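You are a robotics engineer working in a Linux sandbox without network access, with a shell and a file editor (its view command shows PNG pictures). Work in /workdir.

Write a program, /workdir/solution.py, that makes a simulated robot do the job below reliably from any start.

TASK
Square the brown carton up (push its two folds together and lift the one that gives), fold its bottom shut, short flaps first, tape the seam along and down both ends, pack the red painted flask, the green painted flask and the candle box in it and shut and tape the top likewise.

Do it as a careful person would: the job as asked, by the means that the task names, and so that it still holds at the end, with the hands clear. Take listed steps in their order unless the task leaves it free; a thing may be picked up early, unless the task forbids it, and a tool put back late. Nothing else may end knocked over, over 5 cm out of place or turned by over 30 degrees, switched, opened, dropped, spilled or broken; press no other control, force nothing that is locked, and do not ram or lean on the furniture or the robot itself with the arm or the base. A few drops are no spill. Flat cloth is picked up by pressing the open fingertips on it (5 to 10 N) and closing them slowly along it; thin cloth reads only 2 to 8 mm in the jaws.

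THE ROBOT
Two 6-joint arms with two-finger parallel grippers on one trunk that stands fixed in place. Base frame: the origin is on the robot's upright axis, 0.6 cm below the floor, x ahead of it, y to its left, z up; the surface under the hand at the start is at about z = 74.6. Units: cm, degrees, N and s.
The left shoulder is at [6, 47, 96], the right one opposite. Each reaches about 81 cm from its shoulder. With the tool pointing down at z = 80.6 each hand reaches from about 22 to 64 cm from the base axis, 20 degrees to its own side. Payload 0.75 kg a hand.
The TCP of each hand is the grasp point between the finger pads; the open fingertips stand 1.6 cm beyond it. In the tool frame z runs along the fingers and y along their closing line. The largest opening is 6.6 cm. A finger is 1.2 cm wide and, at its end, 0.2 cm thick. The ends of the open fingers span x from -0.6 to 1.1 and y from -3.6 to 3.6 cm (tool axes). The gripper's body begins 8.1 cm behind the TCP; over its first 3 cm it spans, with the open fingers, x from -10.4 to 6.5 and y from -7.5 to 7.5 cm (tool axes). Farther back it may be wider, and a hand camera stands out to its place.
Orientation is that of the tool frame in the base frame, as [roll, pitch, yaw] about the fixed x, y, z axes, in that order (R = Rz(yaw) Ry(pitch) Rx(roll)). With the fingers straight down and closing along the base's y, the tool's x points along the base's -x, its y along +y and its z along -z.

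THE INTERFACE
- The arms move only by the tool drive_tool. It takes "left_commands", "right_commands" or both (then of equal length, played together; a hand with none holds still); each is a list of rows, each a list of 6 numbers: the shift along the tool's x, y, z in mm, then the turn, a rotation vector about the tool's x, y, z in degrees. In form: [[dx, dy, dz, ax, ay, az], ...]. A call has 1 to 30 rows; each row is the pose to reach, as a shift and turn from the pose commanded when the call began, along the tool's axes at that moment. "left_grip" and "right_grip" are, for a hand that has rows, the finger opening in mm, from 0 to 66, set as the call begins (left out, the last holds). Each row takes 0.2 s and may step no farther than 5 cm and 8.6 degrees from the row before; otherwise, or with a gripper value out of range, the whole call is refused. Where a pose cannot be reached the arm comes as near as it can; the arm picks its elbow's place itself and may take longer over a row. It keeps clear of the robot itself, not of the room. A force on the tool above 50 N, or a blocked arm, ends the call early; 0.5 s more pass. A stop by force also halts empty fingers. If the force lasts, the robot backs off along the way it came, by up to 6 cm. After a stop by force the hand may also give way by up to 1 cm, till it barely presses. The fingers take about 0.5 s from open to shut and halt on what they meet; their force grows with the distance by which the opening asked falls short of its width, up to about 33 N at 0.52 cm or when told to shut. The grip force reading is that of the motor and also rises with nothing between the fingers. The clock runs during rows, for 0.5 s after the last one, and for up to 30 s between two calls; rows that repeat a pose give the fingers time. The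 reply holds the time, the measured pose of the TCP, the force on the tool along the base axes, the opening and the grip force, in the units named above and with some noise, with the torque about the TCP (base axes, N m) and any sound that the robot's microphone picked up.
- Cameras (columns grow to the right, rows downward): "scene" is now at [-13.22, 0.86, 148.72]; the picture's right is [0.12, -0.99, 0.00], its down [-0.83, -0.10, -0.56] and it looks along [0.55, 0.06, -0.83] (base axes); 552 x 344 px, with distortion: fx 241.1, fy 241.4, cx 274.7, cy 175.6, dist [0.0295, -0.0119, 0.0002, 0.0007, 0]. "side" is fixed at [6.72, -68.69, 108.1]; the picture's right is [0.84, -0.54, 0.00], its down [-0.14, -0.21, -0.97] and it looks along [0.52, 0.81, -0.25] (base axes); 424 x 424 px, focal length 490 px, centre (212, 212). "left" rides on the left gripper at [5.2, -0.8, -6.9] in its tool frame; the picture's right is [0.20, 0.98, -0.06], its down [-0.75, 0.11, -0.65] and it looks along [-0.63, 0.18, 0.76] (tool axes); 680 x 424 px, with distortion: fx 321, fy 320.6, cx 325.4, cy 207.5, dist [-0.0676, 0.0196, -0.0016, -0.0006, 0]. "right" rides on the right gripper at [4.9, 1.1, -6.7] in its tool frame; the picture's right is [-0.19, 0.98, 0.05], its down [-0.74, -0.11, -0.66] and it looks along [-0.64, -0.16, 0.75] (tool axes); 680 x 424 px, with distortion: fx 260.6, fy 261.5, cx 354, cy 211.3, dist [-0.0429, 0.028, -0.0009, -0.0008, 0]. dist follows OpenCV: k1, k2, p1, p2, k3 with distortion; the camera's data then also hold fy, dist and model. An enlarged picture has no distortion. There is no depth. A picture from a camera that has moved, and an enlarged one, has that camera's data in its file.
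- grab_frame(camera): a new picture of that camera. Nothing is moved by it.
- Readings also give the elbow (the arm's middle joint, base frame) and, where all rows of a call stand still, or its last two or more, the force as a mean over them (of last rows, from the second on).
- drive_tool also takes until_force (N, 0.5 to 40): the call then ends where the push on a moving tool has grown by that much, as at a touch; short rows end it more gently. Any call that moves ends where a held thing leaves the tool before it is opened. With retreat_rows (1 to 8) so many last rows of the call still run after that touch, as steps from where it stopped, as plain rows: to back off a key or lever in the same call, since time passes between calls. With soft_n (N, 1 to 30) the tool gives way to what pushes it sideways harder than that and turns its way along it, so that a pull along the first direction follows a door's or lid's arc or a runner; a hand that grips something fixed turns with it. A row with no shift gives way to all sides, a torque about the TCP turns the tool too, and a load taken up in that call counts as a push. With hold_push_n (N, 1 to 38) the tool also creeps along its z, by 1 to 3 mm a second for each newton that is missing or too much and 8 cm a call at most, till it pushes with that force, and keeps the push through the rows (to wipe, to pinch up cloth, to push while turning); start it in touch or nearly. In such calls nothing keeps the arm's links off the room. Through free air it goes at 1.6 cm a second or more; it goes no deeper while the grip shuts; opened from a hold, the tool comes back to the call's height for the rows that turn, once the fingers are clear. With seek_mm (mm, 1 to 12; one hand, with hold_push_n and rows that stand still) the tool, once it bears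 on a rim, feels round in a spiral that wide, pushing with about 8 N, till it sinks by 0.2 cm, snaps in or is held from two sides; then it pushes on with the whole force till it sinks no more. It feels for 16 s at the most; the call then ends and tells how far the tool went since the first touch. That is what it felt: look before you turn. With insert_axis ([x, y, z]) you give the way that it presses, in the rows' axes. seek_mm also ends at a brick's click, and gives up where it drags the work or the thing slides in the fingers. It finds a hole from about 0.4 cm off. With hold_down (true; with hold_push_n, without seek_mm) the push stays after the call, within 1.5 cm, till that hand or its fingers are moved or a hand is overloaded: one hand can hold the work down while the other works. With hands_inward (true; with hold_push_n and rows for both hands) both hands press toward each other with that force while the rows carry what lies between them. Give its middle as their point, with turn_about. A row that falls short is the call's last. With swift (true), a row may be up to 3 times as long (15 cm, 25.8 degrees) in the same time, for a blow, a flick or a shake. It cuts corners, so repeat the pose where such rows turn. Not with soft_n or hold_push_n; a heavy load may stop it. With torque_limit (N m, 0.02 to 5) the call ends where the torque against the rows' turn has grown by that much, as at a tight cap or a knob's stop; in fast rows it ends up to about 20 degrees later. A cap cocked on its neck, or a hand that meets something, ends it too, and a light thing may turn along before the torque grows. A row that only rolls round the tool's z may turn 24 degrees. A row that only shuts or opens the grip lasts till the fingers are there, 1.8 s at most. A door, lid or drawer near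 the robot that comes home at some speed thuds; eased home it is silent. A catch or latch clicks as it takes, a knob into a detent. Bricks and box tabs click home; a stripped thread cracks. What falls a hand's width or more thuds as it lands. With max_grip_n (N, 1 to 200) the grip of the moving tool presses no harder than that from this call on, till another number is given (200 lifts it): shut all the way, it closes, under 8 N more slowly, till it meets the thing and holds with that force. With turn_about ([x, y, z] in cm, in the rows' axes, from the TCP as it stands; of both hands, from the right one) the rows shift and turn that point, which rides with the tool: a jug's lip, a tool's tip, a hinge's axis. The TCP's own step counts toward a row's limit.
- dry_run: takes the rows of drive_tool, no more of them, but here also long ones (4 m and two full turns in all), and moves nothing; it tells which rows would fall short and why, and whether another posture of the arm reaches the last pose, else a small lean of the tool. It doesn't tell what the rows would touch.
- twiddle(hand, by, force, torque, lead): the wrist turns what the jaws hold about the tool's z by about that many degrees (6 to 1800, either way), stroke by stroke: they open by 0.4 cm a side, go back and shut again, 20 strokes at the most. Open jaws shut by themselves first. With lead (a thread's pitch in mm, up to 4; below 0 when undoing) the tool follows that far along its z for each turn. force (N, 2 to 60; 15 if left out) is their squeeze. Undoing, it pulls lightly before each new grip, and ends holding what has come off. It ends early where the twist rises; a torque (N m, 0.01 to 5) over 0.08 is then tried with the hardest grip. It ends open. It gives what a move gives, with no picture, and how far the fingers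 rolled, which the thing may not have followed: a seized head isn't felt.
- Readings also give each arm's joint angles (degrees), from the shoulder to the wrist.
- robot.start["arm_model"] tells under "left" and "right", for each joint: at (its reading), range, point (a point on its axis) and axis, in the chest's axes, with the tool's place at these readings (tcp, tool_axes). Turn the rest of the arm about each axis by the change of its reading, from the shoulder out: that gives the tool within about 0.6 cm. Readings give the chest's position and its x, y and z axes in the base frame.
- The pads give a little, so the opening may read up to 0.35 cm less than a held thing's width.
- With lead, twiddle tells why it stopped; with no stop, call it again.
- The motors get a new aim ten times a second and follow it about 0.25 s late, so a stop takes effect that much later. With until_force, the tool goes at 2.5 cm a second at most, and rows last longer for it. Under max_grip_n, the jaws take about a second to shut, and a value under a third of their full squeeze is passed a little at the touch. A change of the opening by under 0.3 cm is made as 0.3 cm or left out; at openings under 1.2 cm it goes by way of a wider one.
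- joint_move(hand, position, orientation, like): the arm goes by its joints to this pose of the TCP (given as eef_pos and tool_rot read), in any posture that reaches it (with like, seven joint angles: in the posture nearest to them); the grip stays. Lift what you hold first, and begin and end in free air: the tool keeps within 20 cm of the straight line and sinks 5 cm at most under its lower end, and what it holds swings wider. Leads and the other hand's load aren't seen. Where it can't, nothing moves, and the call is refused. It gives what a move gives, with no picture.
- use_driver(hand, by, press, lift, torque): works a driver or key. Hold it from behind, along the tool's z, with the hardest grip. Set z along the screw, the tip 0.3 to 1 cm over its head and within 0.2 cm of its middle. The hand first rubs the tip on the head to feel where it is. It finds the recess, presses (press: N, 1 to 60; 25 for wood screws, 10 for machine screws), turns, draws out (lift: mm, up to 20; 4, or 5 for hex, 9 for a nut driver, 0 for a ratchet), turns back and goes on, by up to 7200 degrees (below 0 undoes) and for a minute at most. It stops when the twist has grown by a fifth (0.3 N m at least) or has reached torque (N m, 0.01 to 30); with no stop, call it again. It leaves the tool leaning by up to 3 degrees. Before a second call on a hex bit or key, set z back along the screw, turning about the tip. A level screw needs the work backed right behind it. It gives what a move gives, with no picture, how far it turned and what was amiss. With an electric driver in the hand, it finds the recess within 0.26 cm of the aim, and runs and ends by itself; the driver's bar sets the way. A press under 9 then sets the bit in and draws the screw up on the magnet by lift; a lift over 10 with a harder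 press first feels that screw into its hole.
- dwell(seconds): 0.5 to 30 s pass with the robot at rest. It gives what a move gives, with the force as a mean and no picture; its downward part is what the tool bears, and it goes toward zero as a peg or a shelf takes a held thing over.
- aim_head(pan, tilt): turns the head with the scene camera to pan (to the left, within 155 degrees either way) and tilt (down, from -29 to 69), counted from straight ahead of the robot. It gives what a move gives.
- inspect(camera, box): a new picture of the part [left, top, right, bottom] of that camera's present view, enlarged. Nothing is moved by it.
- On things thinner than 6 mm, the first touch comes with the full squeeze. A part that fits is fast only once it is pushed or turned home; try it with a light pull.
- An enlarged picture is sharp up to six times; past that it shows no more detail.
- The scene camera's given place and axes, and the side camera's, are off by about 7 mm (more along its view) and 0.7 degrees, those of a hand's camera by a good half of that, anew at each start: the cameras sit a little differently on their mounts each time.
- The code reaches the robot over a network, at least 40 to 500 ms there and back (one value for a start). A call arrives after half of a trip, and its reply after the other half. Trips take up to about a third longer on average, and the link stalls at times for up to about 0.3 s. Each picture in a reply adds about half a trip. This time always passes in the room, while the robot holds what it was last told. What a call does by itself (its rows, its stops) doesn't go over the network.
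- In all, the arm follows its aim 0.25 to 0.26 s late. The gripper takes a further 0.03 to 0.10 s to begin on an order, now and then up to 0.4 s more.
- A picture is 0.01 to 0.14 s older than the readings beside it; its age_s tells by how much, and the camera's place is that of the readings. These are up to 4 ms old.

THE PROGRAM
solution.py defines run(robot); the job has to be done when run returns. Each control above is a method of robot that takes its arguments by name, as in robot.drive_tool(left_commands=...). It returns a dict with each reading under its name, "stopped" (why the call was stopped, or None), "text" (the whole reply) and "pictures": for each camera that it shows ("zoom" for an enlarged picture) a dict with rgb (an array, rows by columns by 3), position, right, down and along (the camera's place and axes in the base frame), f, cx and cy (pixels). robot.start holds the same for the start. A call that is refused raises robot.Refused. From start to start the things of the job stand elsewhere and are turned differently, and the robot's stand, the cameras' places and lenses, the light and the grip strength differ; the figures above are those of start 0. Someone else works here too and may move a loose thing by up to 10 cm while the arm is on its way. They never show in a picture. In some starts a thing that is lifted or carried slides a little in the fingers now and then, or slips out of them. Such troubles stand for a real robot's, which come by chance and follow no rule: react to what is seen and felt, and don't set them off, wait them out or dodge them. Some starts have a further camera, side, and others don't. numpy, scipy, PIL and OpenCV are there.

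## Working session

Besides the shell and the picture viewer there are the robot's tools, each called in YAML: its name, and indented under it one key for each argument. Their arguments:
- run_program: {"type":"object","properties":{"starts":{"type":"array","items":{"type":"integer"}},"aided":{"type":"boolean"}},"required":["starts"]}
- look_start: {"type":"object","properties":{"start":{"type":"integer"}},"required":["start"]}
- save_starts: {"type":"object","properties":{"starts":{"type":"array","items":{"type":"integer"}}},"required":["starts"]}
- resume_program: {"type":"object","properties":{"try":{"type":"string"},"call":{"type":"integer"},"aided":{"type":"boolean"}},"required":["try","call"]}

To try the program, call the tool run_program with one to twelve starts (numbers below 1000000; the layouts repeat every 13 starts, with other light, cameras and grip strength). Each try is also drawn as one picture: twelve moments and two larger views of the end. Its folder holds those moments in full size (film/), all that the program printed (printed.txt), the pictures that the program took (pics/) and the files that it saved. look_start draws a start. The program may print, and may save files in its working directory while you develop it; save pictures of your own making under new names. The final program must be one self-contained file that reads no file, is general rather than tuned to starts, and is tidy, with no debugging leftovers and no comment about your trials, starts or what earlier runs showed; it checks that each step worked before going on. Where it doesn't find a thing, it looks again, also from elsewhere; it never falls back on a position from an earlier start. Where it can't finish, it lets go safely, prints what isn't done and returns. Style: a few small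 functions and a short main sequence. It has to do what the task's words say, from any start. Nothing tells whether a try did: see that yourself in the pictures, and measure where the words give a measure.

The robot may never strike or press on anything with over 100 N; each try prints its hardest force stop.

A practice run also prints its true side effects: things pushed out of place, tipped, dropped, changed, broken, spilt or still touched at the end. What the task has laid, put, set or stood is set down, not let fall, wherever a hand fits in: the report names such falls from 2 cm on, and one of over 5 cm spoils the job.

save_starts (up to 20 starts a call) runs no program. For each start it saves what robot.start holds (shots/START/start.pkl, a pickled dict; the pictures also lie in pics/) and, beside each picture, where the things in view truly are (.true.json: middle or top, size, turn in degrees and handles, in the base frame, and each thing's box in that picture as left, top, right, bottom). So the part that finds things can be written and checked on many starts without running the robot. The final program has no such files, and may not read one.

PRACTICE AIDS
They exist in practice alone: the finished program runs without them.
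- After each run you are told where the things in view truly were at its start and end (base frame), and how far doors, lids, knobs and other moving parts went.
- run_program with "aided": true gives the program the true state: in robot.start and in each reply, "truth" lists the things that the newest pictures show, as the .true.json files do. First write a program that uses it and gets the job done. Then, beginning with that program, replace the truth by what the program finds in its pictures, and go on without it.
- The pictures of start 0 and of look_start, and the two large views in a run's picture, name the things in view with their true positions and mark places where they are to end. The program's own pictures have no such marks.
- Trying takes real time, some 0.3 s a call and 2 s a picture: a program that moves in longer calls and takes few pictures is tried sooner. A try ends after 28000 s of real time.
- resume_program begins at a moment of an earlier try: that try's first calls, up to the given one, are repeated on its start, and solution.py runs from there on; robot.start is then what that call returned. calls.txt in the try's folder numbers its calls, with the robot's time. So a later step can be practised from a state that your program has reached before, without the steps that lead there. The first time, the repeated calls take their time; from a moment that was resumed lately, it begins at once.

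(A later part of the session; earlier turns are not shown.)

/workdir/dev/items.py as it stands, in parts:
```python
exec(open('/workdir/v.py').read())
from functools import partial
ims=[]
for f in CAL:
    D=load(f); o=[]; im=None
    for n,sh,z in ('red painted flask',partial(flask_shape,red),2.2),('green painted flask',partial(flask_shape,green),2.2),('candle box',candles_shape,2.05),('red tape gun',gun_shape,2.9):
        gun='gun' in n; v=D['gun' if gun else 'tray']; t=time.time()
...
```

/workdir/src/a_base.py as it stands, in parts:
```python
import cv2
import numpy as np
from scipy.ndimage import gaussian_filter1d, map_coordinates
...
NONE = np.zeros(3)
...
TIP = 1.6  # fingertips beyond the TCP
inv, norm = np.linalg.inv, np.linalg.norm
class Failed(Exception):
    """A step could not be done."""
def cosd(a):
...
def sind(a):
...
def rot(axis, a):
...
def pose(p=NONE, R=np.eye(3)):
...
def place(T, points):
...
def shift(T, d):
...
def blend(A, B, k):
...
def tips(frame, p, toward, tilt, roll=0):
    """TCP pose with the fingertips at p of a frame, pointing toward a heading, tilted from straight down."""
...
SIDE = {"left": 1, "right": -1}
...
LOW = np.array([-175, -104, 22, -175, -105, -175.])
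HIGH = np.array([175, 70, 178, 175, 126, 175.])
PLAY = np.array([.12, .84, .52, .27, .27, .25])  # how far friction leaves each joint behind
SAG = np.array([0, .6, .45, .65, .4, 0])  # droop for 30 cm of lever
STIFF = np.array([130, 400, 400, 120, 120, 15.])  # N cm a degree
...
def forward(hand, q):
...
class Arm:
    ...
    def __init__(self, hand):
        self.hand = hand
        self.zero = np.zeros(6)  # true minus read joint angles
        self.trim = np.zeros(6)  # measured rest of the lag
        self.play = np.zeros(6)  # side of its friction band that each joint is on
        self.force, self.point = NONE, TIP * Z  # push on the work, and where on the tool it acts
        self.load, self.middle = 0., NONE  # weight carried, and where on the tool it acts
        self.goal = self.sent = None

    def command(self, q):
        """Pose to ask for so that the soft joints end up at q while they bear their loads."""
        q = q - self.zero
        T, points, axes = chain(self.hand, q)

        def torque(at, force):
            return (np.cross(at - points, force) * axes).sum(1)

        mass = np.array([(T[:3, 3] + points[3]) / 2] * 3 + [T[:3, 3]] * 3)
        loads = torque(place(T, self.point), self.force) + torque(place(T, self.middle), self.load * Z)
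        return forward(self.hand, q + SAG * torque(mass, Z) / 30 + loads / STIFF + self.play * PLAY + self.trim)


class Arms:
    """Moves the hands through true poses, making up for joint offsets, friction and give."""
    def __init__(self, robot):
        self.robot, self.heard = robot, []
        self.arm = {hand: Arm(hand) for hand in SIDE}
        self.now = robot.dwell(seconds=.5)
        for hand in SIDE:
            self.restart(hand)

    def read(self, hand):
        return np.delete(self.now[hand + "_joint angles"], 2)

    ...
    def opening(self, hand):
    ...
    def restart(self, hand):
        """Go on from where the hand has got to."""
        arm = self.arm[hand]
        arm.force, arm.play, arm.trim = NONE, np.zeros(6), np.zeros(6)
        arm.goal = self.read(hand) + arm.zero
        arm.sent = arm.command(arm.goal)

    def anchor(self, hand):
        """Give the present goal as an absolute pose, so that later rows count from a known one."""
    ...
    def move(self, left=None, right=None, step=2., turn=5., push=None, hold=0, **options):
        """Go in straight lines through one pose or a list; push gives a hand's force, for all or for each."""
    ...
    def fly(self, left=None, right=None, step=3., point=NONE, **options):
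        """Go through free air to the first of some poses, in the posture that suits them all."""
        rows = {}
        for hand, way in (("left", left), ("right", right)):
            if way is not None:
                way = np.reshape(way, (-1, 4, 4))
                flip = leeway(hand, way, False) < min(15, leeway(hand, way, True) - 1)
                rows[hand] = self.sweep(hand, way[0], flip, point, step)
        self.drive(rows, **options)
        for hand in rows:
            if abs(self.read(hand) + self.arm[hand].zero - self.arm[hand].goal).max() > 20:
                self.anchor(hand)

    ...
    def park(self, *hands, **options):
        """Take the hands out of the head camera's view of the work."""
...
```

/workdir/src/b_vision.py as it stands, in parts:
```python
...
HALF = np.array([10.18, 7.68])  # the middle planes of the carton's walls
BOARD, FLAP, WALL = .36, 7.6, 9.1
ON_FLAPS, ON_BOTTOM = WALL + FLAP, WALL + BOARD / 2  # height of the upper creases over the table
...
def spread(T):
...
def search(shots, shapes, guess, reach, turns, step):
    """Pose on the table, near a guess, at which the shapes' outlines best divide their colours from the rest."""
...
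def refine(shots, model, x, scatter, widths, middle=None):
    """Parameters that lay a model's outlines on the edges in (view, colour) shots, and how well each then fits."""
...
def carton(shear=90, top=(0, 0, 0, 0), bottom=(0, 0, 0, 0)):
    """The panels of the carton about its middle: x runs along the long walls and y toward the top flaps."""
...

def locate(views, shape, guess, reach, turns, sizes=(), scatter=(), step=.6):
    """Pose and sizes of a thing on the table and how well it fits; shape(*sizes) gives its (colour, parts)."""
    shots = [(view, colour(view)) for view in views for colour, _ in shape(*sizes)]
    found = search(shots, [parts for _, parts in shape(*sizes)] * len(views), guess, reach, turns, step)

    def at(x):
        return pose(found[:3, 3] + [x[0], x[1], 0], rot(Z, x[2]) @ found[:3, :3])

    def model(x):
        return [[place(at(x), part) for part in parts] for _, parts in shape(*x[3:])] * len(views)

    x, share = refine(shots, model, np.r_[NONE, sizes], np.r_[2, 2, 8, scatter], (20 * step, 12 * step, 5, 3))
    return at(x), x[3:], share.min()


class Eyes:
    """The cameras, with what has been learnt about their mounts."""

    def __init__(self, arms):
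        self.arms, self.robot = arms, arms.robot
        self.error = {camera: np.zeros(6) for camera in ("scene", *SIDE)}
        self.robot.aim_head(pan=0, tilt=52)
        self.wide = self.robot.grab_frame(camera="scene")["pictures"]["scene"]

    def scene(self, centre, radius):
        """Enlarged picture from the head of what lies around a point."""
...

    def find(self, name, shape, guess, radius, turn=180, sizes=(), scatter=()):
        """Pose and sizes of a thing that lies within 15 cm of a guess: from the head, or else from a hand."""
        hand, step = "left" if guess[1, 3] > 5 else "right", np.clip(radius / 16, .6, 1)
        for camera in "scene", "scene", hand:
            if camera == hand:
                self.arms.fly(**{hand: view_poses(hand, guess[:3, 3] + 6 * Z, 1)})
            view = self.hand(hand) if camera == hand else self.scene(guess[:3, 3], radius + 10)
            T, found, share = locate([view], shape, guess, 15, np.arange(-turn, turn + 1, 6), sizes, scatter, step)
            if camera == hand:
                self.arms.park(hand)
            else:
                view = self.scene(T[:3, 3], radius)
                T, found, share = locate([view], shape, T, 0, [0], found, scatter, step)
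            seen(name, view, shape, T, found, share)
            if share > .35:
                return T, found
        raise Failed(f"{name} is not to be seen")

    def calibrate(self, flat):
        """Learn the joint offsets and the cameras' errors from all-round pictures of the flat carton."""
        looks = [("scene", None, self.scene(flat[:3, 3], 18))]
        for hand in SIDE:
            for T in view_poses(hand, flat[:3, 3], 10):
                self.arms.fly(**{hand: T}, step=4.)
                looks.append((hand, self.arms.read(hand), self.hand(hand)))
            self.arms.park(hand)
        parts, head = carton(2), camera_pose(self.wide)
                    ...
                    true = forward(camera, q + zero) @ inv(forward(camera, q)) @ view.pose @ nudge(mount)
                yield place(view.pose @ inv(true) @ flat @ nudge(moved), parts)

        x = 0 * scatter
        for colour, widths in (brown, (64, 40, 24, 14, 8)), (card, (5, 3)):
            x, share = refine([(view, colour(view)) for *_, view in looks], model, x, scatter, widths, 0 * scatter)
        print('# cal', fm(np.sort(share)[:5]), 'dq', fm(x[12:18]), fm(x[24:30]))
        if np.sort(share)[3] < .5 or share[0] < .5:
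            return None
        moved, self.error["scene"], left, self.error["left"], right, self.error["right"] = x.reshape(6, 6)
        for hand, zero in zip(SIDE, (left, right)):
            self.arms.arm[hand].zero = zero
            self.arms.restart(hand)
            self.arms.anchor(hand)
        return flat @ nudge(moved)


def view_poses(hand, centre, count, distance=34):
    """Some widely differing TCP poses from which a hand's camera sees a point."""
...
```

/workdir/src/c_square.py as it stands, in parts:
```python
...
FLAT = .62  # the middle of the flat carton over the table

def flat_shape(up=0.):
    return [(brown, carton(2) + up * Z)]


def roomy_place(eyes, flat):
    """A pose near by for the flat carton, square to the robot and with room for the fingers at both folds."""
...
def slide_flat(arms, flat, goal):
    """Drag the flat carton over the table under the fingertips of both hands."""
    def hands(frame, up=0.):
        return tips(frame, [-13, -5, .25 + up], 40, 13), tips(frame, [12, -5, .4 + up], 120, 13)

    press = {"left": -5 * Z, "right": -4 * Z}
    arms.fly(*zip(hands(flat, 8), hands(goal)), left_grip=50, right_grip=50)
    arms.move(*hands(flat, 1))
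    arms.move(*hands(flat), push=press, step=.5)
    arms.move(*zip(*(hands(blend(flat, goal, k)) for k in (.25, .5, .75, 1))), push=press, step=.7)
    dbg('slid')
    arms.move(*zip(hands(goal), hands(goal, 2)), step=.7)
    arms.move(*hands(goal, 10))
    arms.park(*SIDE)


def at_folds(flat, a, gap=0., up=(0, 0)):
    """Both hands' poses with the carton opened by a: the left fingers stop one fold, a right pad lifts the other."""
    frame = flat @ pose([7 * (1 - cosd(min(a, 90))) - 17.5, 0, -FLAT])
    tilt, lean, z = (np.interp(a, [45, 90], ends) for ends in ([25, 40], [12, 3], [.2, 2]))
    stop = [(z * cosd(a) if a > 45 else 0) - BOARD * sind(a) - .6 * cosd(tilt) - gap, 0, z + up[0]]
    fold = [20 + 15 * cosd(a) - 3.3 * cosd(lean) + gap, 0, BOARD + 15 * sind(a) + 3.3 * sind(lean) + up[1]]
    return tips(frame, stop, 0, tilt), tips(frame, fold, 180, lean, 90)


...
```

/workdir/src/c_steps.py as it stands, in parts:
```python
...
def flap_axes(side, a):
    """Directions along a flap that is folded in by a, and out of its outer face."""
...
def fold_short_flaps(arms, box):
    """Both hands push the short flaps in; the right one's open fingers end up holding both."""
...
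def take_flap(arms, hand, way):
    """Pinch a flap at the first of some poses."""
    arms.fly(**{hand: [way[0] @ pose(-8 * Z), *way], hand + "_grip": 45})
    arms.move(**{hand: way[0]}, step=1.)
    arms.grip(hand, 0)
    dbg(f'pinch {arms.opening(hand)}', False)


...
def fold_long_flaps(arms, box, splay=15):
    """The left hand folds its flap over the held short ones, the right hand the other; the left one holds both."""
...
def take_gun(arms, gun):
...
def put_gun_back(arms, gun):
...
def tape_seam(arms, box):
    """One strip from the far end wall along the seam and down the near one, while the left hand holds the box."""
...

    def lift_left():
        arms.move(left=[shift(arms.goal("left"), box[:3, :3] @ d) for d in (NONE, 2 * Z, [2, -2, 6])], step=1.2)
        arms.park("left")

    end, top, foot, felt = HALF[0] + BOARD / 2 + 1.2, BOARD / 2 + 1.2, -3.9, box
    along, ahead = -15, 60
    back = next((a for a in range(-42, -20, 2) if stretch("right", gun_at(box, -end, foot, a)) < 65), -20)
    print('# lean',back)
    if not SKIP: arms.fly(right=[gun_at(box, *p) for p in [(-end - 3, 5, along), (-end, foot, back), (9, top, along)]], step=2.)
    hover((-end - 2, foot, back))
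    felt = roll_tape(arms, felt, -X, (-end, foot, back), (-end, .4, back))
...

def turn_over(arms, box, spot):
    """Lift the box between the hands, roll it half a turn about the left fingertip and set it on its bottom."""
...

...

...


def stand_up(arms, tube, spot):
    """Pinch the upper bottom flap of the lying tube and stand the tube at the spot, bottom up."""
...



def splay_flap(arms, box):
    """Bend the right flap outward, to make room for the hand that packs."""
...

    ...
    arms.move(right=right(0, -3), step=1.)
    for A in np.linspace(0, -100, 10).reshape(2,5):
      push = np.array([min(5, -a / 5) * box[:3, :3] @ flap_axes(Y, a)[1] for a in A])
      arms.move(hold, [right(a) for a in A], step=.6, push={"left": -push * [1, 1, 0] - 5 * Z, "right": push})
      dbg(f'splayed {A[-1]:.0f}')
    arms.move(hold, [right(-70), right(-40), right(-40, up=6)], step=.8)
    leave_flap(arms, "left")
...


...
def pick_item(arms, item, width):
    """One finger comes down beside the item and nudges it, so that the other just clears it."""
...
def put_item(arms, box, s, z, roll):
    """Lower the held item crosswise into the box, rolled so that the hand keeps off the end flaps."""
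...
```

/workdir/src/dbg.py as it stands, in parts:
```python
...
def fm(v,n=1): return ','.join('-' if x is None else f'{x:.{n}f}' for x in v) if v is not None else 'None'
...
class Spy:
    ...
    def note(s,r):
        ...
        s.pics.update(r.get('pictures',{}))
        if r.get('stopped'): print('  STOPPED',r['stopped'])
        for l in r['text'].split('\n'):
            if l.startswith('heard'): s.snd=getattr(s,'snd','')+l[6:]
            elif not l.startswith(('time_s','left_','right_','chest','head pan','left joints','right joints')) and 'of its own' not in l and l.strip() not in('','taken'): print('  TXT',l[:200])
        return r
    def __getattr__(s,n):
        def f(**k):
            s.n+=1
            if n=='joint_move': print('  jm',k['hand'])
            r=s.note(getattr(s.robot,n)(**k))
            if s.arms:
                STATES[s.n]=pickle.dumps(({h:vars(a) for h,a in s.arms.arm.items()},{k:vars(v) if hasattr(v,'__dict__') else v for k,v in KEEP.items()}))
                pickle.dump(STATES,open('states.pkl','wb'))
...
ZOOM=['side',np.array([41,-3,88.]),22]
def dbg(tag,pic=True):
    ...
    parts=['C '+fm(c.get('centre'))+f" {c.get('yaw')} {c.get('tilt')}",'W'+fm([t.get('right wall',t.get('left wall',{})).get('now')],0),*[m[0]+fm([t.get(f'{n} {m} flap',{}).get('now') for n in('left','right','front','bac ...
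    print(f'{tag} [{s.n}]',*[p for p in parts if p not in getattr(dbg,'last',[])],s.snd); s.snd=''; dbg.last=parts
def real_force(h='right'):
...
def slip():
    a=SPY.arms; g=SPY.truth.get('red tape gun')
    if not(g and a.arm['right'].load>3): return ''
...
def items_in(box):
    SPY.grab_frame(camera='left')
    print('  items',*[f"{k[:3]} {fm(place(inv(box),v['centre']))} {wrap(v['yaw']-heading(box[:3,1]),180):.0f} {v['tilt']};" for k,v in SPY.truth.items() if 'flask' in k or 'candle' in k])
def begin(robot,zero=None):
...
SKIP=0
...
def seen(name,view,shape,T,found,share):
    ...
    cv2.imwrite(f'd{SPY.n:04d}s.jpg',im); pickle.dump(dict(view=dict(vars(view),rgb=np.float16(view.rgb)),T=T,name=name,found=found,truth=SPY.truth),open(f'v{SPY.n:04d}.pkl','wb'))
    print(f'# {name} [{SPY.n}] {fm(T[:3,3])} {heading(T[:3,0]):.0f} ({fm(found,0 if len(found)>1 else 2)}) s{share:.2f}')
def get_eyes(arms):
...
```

```bash
cd /workdir && python3 - <<'E'
import re
s=open('src/a_base.py').read()
s=s.replace('import cv2\n','from functools import partial\n\nimport cv2\n',1)
s=s.replace('''        return forward(self.hand, q + SAG * torque(mass, Z) / 30 + loads / STIFF + self.play * PLAY + self.trim)
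''','''        q = q + SAG * torque(mass, Z) / 30 + loads / STIFF + self.play * PLAY
        return forward(self.hand, q.clip(LOW + 1, HIGH - 1))
''').replace('''        self.trim = np.zeros(6)  # measured rest of the lag
''','')
s=s.replace('''        """Go on from where the hand has got to."""
        arm = self.arm[hand]
        arm.force, arm.play, arm.trim = NONE, np.zeros(6), np.zeros(6)
        arm.goal = self.read(hand) + arm.zero
        arm.sent = arm.command(arm.goal)
''','''        """Go on from where the hand has stopped."""
        arm = self.arm[hand]
        arm.force, arm.play = NONE, np.zeros(6)
        arm.goal, arm.sent = self.read(hand) + arm.zero, forward(hand, self.read(hand))
''')
s=s.replace('''            self.restart(hand)

    def read''','''            self.restart(hand)
            self.anchor(hand)

    def read''')
s=s.replace('''            if abs(self.read(hand) + self.arm[hand].zero - self.arm[hand].goal).max() > 20:
''','''            if (abs(self.read(hand) + self.arm[hand].zero - self.arm[hand].goal) > [2, 4, 6, 20, 20, 20]).any():
''')
open('src/a_base.py','w').write(s)

s=open('src/b_vision.py').read()
a=s.index('    def find('); b=s.index('    def calibrate')
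s=s[:a]+'''    def find(self, name, shape, guess, radius, turn=180, options=((),), scatter=()):
        """Pose and sizes of a thing within 15 cm of a guess, seen from the head or else from a hand."""
        hand, step = "left" if guess[1, 3] > 10 else "right", np.clip(radius / 16, .6, 1)
        for camera in "scene", "scene", hand:
            if camera == hand:
                self.arms.fly(**{hand: view_poses(hand, guess[:3, 3] + 4 * Z, 1)})
            view = self.hand(hand) if camera == hand else self.scene(guess[:3, 3], radius + 10)
            T, sizes, share = max((locate(view, shape, guess, 15, turn, sizes, scatter, step) for sizes in options),
                                  key=lambda fit: fit[2])
            if camera == hand:
                self.arms.park(hand)
            else:
                view = self.scene(place(T, np.vstack(shape(*sizes)[0][1])).mean(0), radius)
                T, sizes, share = locate(view, shape, T, 0, 0, sizes, scatter, step)
            seen(name, view, shape, T, sizes, share)
            if share > .35:
                return T, sizes
        raise Failed(f"the {name} is not to be seen")

'''+s[b:]
s=s.replace('''            self.arms.arm[hand].zero = zero
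            self.arms.restart(hand)
            self.arms.anchor(hand)
''','''            arm = self.arms.arm[hand]
            arm.zero, arm.goal = zero, arm.goal + zero
''').replace('''            return None
''','''            raise Failed("the pictures of the flat carton do not agree")
''')
a=s.index('def locate('); b=s.index('class Eyes')
s=s[:a]+'''def locate(view, shape, guess, reach, turn, sizes=(), scatter=(), step=.6):
    """Pose and sizes of a thing on the table and how well it fits; shape(*sizes) gives its (colour, parts)."""
    colours, parts = zip(*shape(*sizes))
    shots = [(view, colour(view)) for colour in colours]
    found = search(shots, parts, guess, reach, range(-turn, turn + 1, 6), step)

    def at(x):
        return pose(found[:3, 3] + [x[0], x[1], 0], rot(Z, x[2]) @ found[:3, :3])

    def model(x):
        return [[place(at(x), part) for part in parts] for _, parts in shape(*x[3:])]

    x, share = refine(shots, model, np.r_[NONE, sizes], np.r_[2, 2, 8, scatter], (20 * step, 12 * step, 5, 3))
    return at(x), x[3:], share.min()


'''+s[b:]
open('src/b_vision.py','w').write(s)

s=open('src/c_square.py').read()
s=s.replace('''def flat_shape(up=0.):
    return [(brown, carton(2) + up * Z)]
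''','''def lying(shear):
    """Middle of the carton in the frame that it had when flat, once it is opened by shear."""
    return pose([7.5 * (cosd(shear) - 1), 0, 7.5 * (sind(shear) - sind(2))])


def lying_shape(shear, up=0.):
    return [(brown, place(lying(shear), carton(shear)) + up * Z)]
''')
a=s.index('def at_folds')
s=s[:a]+'''def at_folds(flat, first, a, gap=0., up=(0, 0)):
    """Both hands' poses with the carton opened from first to a: the left fingers push a fold, a right pad the other."""
    frame = flat @ pose([7 * (cosd(min(first, 90)) - cosd(min(a, 90))) - 17.5, 0, -FLAT])
    tilt, lean, z = (np.interp(a, [45, 90], ends) for ends in ([25, 40], [12, 3], [.1, 2]))
    stop = [z * cosd(a) - BOARD * sind(a) - .6 * cosd(tilt) - gap, 0, z + up[0]]
    fold = [20 + 15 * cosd(a) - 3.3 * cosd(lean) + gap, 0, BOARD + 15 * sind(a) + 3.3 * sind(lean) + up[1]]
    return tips(frame, stop, 0, tilt), tips(frame, fold, 180, lean, 90)


def push_folds(arms, flat, first, last, up):
    """Push the folds together and lift the right one, on past square by as much as the card springs back."""
    hands, u = partial(at_folds, flat, first), flat[:3, 0]

    def squeeze(angles, force, step=.4):
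        down = np.interp(angles, [45, 90], [0, 8])[:, None] * Z
        arms.move(*zip(*(hands(a, 0, (0, up * (a < 40))) for a in angles)), step=step,
                  push={"left": force * u, "right": -force * u - down})
        dbg(f'sq {angles[-1]:.0f} {force}')
        return norm(place(arms.at("left"), [-.6, 0, TIP]) - place(arms.at("right"), [0, -3.3, TIP]))

    arms.fly(*zip(hands(first, 1, (10 + first / 8, 10)), hands(90)), left_grip=50, right_grip=66)
    arms.move(*hands(first, 1, (2, 2)))
    arms.move(*zip(hands(first, 1, (0, up)), hands(first, 0, (0, up))), step=.5)
    if first < 10:
        squeeze([first], 7)
        flat_length = squeeze([11], 7)
        squeeze([11], 17)
        if squeeze([28], 8) > flat_length - .55:
            squeeze([2], 5)
            raise Failed("the carton did not give")
    squeeze(np.linspace(np.clip(first, 28, 90) if first < 10 else first, 90, 7), 6, .7)
    arms.move(*hands(90, 1), push={"right": -9 * Z - 3 * u}, step=.7)
    arms.move(left=hands(90, 9, (16, 0))[0])
    arms.park("left")
    dbg('left away')
    arms.move(right=[hands(a)[1] for a in np.linspace(90, last, 6)], push={"right": -9 * Z - 2 * u}, step=.6)
    dbg('over')
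    arms.move(right=[hands(a)[1] for a in np.linspace(last, 88, 6)], push={"right": -2 * Z}, step=.8)
    arms.move(right=hands(88, 1, (0, 6))[1], step=1.)
    arms.park("right")
'''
open('src/c_square.py','w').write(s)

s=open('src/c_steps.py').read()
a=s.index('def turn_over'); b=s.index('def stand_up')
s=s[:a]+'''def carry_box(arms, start, end, first, last):
    """Take the box between the hands from one place to another, rolling it about the left fingertip on the way."""
    def hands(frame, a, gaps=(0, 0), up=(0, 0)):
        left, right = (shift(frame, z * Z) for z in up)
        return (tips(left, -(HALF[1] + BOARD + gaps[0]) * Y, 98, 75),
                tips(right @ pose(R=rot(Y, -a)), [0, HALF[1] + BOARD + gaps[1], 1.5], -90, 75 + a / 6, 208))

    def carry(way, step, grip=.88):
        squeeze = grip * np.array([place(right, TIP * Z) - place(left, TIP * Z) for left, right in way])
        arms.move(*zip(*way), step=step, turn=4., push={"left": squeeze, "right": -squeeze})

    lift = (7 if first != last else .5) * Z
    way = [hands(shift(blend(start, end, k), lift), first + k * (last - first)) for k in np.linspace(0, 1, 19)]
    way = [hands(start, first), *way, hands(end, last)]
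    arms.fly(*zip(hands(start, first, (6, 9), (17, 17)), *way), left_grip=0, right_grip=66)
    arms.move(*zip(hands(start, first, (3, 8), (3, 3)), hands(start, first, (2, 2))))
    arms.move(*way[0], step=.7)
    carry(way[:1], .5)
    carry(way[1:2], .8)
    dbg('lift')
    carry(way[2:-1], 1.)
    carry(way[-1:], .6)
    dbg('down')
    carry(way[-1:], .4, 0)
    arms.move(*hands(end, last, (2, 2)), step=.7)
    arms.move(*zip(hands(end, last, (3, 8), (3, 3)), hands(end, last, (7, 9), (17, 17))))
    arms.park(*SIDE)


'''+s[b:]
s=s.replace('''    for A in np.linspace(0, -100, 10).reshape(2,5):
      push = np.array([min(5, -a / 5) * box[:3, :3] @ flap_axes(Y, a)[1] for a in A])
      arms.move(hold, [right(a) for a in A], step=.6, push={"left": -push * [1, 1, 0] - 5 * Z, "right": push})
      dbg(f'splayed {A[-1]:.0f}')
''','''    A = np.linspace(0, -100, 10)
    push = np.array([min(5, -a / 5) * box[:3, :3] @ flap_axes(Y, a)[1] for a in A])
    arms.move(hold, [right(a) for a in A], step=.6, push={"left": -push * [1, 1, 0] - 5 * Z, "right": push})
    dbg('splayed')
''').replace("    print('# lean',back)\n    if not SKIP: arms.fly","    arms.fly")
s=s.replace('''    dbg(f'pinch {arms.opening(hand)}', False)
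''','''    if not .12 < arms.opening(hand) < .8:
        raise Failed("the fingers missed the flap")
''')
open('src/c_steps.py','w').write(s)
E
cat > src/d_job.py <<'E'

# ---------------------------------------------------------------- the job

UP, SPLAYED, SHUT, SPRUNG = (90, 0, 0, 0), (90, -51, 0, 0), (90, 90, 90, 90), (90, 52, 52, 60)
ITEMS = {"green flask": (partial(flask_shape, green), 2.2, 5.7), "red flask": (partial(flask_shape, red), 2.2, 5.7),
         "candle box": (candles_shape, 2.05, 4.5)}  # shape, height of its middle, width
SLOTS = (-6.2, 0, 30), (.4, 0, 10), (-2.8, 3.2, 20)


def box_shape(under, shear, right, left, ends):
    """The standing carton in its box frame, by the angles of its walls and upper flaps."""
    return [(brown, place(pose(-WALL / 2 * Z, rot(X, 90)), carton(shear, (right, ends, left, ends), [under] * 4)))]


class Job:
    """The steps of the job; each looks first, and can be begun again after it failed."""

    def __init__(self, robot):
        self.arms = Arms(robot)
        self.eyes = Eyes(self.arms)
        self.flat = self.spot = self.box = self.gun_home = None
        self.height = ON_FLAPS

    def on_table(self, x, y, z):
        return pose([x, y, self.spot[2, 3] + z])

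    def see_lying(self, *shears):
        self.flat, (shear,) = self.eyes.find("carton", lying_shape, self.flat, 18, 42, np.c_[list(shears)], [10])
        return shear

    def see_box(self, *states):
        shape = partial(box_shape, 0 if self.height == ON_FLAPS else 90)
        self.box, angles = self.eyes.find("box", shape, self.box, 17, 42, states, [4, 8, 8, 3])
        return angles

    def see_gun(self):
        return self.eyes.find("tape gun", gun_shape, self.on_table(46, -42, 2.9), 19)[0]

    def survey(self):
        self.arms.park(*SIDE, left_grip=66, right_grip=66)
        ahead = pose([43, -11, 74.6 + FLAT], rot(Z, -90))
        flat, (_, up) = self.eyes.find("carton", lying_shape, ahead, 18, 60, [(2, 0)], [.1, 2])
        self.flat = self.eyes.calibrate(shift(flat, up * Z))
        x = np.clip(self.flat[0, 3] - 4, 36, 41)
        self.spot = pose([x, -3.3, self.flat[2, 3] - FLAT], rot(Z, np.interp(x, [36, 41], [150, 147])))
        self.gun_home = self.see_gun()

    def square(self):
        shear, last, heights = self.see_lying(2, 25, 55, 85), 138, [.1, .25, -.1]
        for _ in range(7):
            goal = roomy_place(self.eyes, self.flat) if shear < 10 else self.flat
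            if norm(spread(inv(goal) @ self.flat) / [2, 2.5, 1, 1, 1, 8]) > 1:
                slide_flat(self.arms, self.flat, goal)
                shear = self.see_lying(2)
            else:
                push_folds(self.arms, self.flat, max(shear, 2), last, heights[self.tries % 3])
                shear = self.see_lying(85, 55, 25, 2)
                last += min(90 - shear, 10)
            if shear > 83:
                return
        raise Failed("the carton does not stay square")

    def stand(self):
        shear = self.see_lying(88)
        stand_up(self.arms, self.flat @ lying(shear), self.spot)
        self.box = shift(self.spot, self.height * Z)

    def centre(self, *states):
        """Look at the box, and bring it back to where both hands reach it well if it has strayed."""
        for _ in range(3):
            angles, aim = self.see_box(*states), shift(self.spot, self.height * Z)
            if norm(spread(inv(aim) @ self.box) / [2, 2, 1, 1, 1, 6]) < 1:
                return angles
            roll = 0 if self.height == ON_FLAPS else 180
            carry_box(self.arms, *(shift(T, (8.4 - self.height) * Z) for T in (self.box, aim)), roll, roll)
        return self.see_box(*states)

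    def shut(self):
        angles = self.centre(UP, SPLAYED, SPRUNG)
        fold_short_flaps(self.arms, self.box)
        fold_long_flaps(self.arms, self.box, 15 - min(angles[1], 0))
        self.arms.park("right")
        if min(self.see_box(SHUT, SPRUNG)[1:3]) < 75:
            raise Failed("the flaps are not down")
        take_gun(self.arms, self.see_gun())
        tape_seam(self.arms, self.box)
        put_gun_back(self.arms, self.gun_home)
        self.arms.park("right")
        if min(self.see_box(SHUT, SPRUNG)[1:3]) < 75:
            raise Failed("the tape does not hold the flaps")

    def turn_over(self):
        self.centre(SHUT)
        carry_box(self.arms, shift(self.box, -8.3 * Z), shift(self.spot, (8.3 + BOARD / 2) * Z), 0, 180)
        self.height = ON_BOTTOM
        self.box = shift(self.spot, self.height * Z)

    def open_top(self):
        self.centre(UP, SPLAYED)
        splay_flap(self.arms, self.box)

    def pack(self, name, slot):
        shape, height, width = ITEMS[name]
        self.centre(SPLAYED)
        item, (size,) = self.eyes.find(name, shape, self.on_table(47, 25, height), 8, 180, [[0]], [.06])
        pick_item(self.arms, item, width * (1 + size))
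        put_item(self.arms, self.box, *slot)
        items_in(self.box)
        self.arms.park("left")

    def steps(self):
        return [("find the carton", self.survey), ("square it up", self.square), ("stand it up", self.stand),
                ("shut and tape the bottom", self.shut), ("turn it over", self.turn_over), ("open the top", self.open_top),
                *((f"pack the {name}", partial(self.pack, name, slot)) for name, slot in zip(ITEMS, SLOTS)),
                ("shut and tape the top", self.shut)]
E
python3 - <<'E'
s=open('/workdir/src/dbg.py').read()
s=s.replace("{k:vars(v) if hasattr(v,'__dict__') else v for k,v in KEEP.items()}))","keep()))")
s=s.replace("            if n=='joint_move': print('  jm',k['hand'])\n","            if n=='joint_move' and s.arms: print('  jm',k['hand'],s.n,fm(s.arms.read(k['hand'])+s.arms.arm[k['hand']].zero-s.arms.arm[k['hand']].goal))\n")
s=s.replace("    print(f'{tag} [{s.n}]',","    log(f'{tag} [{s.n}]',").replace("    print(f'# {name} [","    log(f'# {name} [").replace("    print('  items'","    log('  items'")
s=s.replace("print('  STOPPED',r['stopped'])","print('  STOPPED',s.n,r['stopped'][:130])").replace("and 'of its own' not in l","and 'of its own' not in l and not l.startswith(('stopped in','stops so'))").replace("print('  TXT',l[:200])","print('  TXT',s.n,l[:170])")
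s+='''
JOB=None; _print=print
def log(*a):
    with open('log.txt','a') as f: _print(*a,file=f)
def print(*a):
    log(*a)
    if not str(a[0]).startswith('# cal'): _print(*a)
def keep():
    return dict({k:v for k,v in vars(JOB).items() if k not in('arms','eyes')},error=JOB.eyes.error) if JOB else {}
def make_job(robot):
    global SPY,JOB
    SPY=Spy(robot); an=Arms.anchor
    if STATE: Arms.anchor=lambda *a:0
    job=Job(SPY); Arms.anchor=an; job.at=0; job.tries=0
    if STATE:
        a,k=pickle.loads(STATE); job.eyes.error=k.pop('error'); vars(job).update(k)
        for h in SIDE: vars(job.arms.arm[h]).update(a[h])
    JOB=job; SPY.arms=job.arms
    return job
'''
open('/workdir/src/dbg.py','w').write(s)
E
cat > src/t.py <<'E'
def run(robot):
    import traceback
    job=make_job(robot); steps=job.steps(); ZOOM[1:]=np.array([40,-6,86.]),22
    try:
        for job.at in range(job.at,LAST):
            log('==',steps[job.at][0],SPY.n+1); SPY.dwell(seconds=.5); steps[job.at][1]()
        print('all done')
    except Exception as e:
        print('FAIL',SPY.n,[f'{t.name}:{t.line[:50]}' for t in traceback.extract_tb(e.__traceback__)[1:4]],repr(e)[:150])
    SPY.aim_head(pan=150,tilt=-20)
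LAST=10
E
./mk.sh src/t.py; python3 -m pyflakes solution.py 2>/dev/null | head
```

```text
(no output)
```

run_program:
  starts: [8]
  aided: true

```text
start 8: the program ran to its end; ended at 336 s after 143 calls; force stops 1, the hardest at 56 N; side effects: carton right is still touched; carton back is still touched; picture: runs/071_start8/film.png
truly, at the start (base frame, cm): brown carton middle [47.0, -7.4, 74.0], turned -95.0 degrees; red painted flask middle [42.3, 24.7, 76.0], turned 86.0 degrees; brown carton inside top [43.0, -7.0, 81.7], turned -95.0 degrees; green painted flask middle [50.5, 26.2, 76.0], turned -99.0 degrees; candle box middle [59.6, 25.7, 75.9], turned 111.0 degrees; brown carton left bottom flap middle [39.2, -4.2, 74.7], turned to 0.0 degrees (shut 90.0, open 0.0); brown carton front bottom flap middle [38.6, -6.7, 74.0], turned to 0.0 degrees (shut 90.0, open 0.0); brown carton back bottom flap middle [37.4, -21.6, 74.9], turned to 0.0 degrees (shut 90.0, open 0.0); brown carton left wall middle [47.2, -4.9, 74.7], turned to 2.0 degrees (shut 90.0, open 0.0); order tray middle [51.3, 25.8, 74.7], turned -90.0 degrees; brown carton back wall middle [45.7, -22.3, 74.9], turned to 178.0 degrees (shut 90.0, open 0.0); brown carton left top flap middle [55.2, -5.6, 74.7], turned to 0.0 degrees (shut 90.0, open 0.0); brown carton front top flap middle [55.3, -8.1, 74.0], turned to 0.0 degrees (shut 90.0, open 0.0); brown carton back top flap middle [54.1, -23.0, 74.9], turned to 0.0 degrees (shut 90.0, open 0.0); red tape gun middle [49.1, -42.2, 76.8], turned 50.0 degrees
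truly, at the end (base frame, cm): brown carton middle [42.4, -2.6, 74.3], turned -88.0 degrees; red painted flask middle [43.0, 23.5, 76.0], turned 88.0 degrees; brown carton inside top [38.4, -2.6, 82.0], turned -88.0 degrees; green painted flask middle [51.2, 25.2, 76.0], turned -97.0 degrees; candle box middle [60.3, 25.0, 75.9], turned 113.0 degrees; brown carton back wall middle [42.0, 8.1, 85.2], turned to 45.9 degrees (shut 90.0, open 0.0); brown carton back top flap middle [50.4, 8.5, 85.1], turned to 0.1 degrees (shut 90.0, open 0.0); brown carton back bottom flap middle [33.6, 7.8, 85.1], turned to 0.5 degrees (shut 90.0, open 0.0); brown carton right wall middle [42.6, -7.3, 80.2], turned to 134.1 degrees (shut 90.0, open 0.0); brown carton right top flap middle [50.6, -7.1, 80.1], turned to -0.0 degrees (shut 90.0, open 0.0); brown carton right bottom flap middle [34.6, -7.7, 80.1], turned to -0.0 degrees (shut 90.0, open 0.0); brown carton left wall middle [41.8, 12.9, 79.3], turned to 134.1 degrees (shut 90.0, open 0.0); brown carton front top flap middle [50.8, -2.3, 74.3], turned to 0.1 degrees (shut 90.0, open 0.0); brown carton front bottom flap middle [34.0, -2.9, 74.3], turned to 0.1 degrees (shut 90.0, open 0.0); brown carton left top flap middle [49.8, 13.2, 79.3], turned to 0.0 degrees (shut 90.0, open 0.0); brown carton left bottom flap middle [33.8, 12.5, 79.3], turned to 0.4 degrees (shut 90.0, open 0.0)
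truly, parts that move: brown carton left bottom flap turns from 90 (shut) to 0 (open) degrees: 0 at the start, 0 to 0.4 on the way, 0.4 at the end; brown carton front bottom flap turns from 90 (shut) to 0 (open) degrees: 0 at the start, 0 to 0.1 on the way, 0.1 at the end; brown carton back bottom flap turns from 90 (shut) to 0 (open) degrees: 0 at the start, 0 to 0.5 on the way, 0.5 at the end; brown carton left wall turns from 90 (shut) to 0 (open) degrees: 2 at the start, 2 to 135 on the way, 134.1 at the end; brown carton back wall turns from 90 (shut) to 0 (open) degrees: 178 at the start, 45 to 178 on the way, 45.9 at the end; brown carton left top flap turns from 90 (shut) to 0 (open) degrees: 0 at the start, 0 to 0 on the way, 0 at the end; brown carton front top flap turns from 90 (shut) to 0 (open) degrees: 0 at the start, 0 to 0.1 on the way, 0.1 at the end; brown carton back top flap turns from 90 (shut) to 0 (open) degrees: 0 at the start, 0 to 0.1 on the way, 0.1 at the end
# LIMIT right 54,71,14,0,91,53 jump 5 square push_folds(self.arms, self.flat, max(shear, 2), last, height
  STOPPED 142 stopped in row 3 (right hand): the force on the tool passed its limit at 56 N (the readings are from after the stop); the commande
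FAIL 142 ['square:push_folds(self.arms, self.flat, max(shear, 2), la', 'push_folds:arms.move(right=[hands(a)[1] for a in np.linspace(', 'move:self.drive({h: way + way[-1:] * hold for h, way in'] Failed('the arm was stopped: stopped in row 3 (right hand): the force on the tool passed its limit at 56 N (the readings are from after the stop); the
```

```bash
cd /workdir; cat runs/071_start8/log.txt | cut -c1-220 | tail -70; wc -l src/*.py
```

```text
== find the carton 6
# carton [9] 46.9,-14.6,75.2 -95 (2,-1) s1.00
# cal 0.8,0.8,0.8,0.9,0.9 dq 1.1,0.1,-0.1,-3.0,0.7,3.2 -0.2,-0.2,-0.5,1.4,2.4,-0.8
# tape gun [58] 48.5,-42.0,77.0 49 () s0.87
== square it up 59
# carton [61] 46.0,-14.7,74.7 -95 (1.20) s1.00
slid [67] C 43.1,-2.6,74.2 -89.0 1 W2 b0,0,0,0 t0,-,0,0 l0.4,0.1,0.2 r0.7,-0.2,0.2  
# carton [72] 42.6,-9.9,74.7 -90 (1.13) s1.00
sq 2 7 [78] C 43.0,-2.3,74.1 -90.0 0 l0.0,-0.2,0.2 r0.0,0.3,-0.1 
sq 11 7 [80] C 43.0,-2.4,74.8 -90.0 4 l-0.0,-0.2,0.1 r0.1,0.2,0.1 
sq 11 17 [82] C 43.0,-2.5,74.1 -89.0 0 r0.1,0.4,0.2 
sq 28 8 [84] C 43.1,-2.9,74.2 -90.0 0 l0.2,-0.1,0.2 r-0.0,0.6,0.2 
sq 90 6 [86] C 43.3,-8.5,74.7 -89.0 4 t0,0,0,0 l0.2,0.4,-0.7 r0.2,0.1,0.3 
left away [90] C 42.8,-7.1,74.0 -89.0 0 l0.0,0.0,0.2 r-0.4,0.3,-0.1 
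over [92] l0.0,0.1,0.2 r-0.8,-0.1,-1.6 
# carton [97] 42.5,-14.4,74.7 -90 (31.79) s0.92
sq 90 6 [102] C 43.1,-12.0,74.7 -88.0 4 l0.4,0.3,-0.6 r0.4,0.1,0.3 
left away [106] C 42.4,-6.5,74.0 -89.0 0 l-0.0,-0.0,0.2 r-0.4,0.3,-0.3 
over [109] C 42.3,-3.2,74.0 -89.0 0 l-0.1,-0.0,0.2 r-0.6,-0.1,-1.5 
# carton [114] 42.1,-10.5,74.7 -89 (23.79) s0.94
sq 90 6 [119] C 42.6,-8.5,74.8 -88.0 4 l0.4,0.3,-0.6 r0.3,0.1,0.3 
left away [123] C 42.0,-3.4,74.0 -89.0 0 l-0.1,-0.0,0.3 r-0.5,0.3,-0.4 
over [126] C 41.9,2.9,74.0 -89.0 0 r-0.7,-0.1,-1.6 
# carton [131] 41.8,-4.4,74.7 -89 (15.64) s0.96
sq 90 6 [136] C 41.7,-4.5,74.0 -89.0 0 l-0.4,-0.8,0.1 r-0.7,1.1,-0.2 
left away [140] l-0.1,-0.1,0.2 r-0.7,0.7,-0.0 
# LIMIT right 54,71,14,0,91,53 jump 5 square push_folds(self.arms, self.flat, max(shear, 2), last, height
  STOPPED 142 stopped in row 3 (right hand): the force on the tool passed its limit at 56 N (the readings are from after the stop); the commande
FAIL 142 ['square:push_folds(self.arms, self.flat, max(shear, 2), la', 'push_folds:arms.move(right=[hands(a)[1] for a in np.linspace(', 'move:self.drive({h: way + way[-1:] * hold for h, way in'] Failed('the arm was stopp
  282 src/a_base.py
  290 src/b_vision.py
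   88 src/c_square.py
  322 src/c_steps.py
  115 src/d_job.py
  136 src/dbg.py
   11 src/t.py
   10 src/t2.py
   12 src/t3.py
   13 src/t4.py
   11 src/t5.py
   11 src/t6.py
   12 src/t7.py
   16 src/t8.py
   15 src/t_all.py
   12 src/t_reach.py
   12 src/t_scan.py
 1368 total
```

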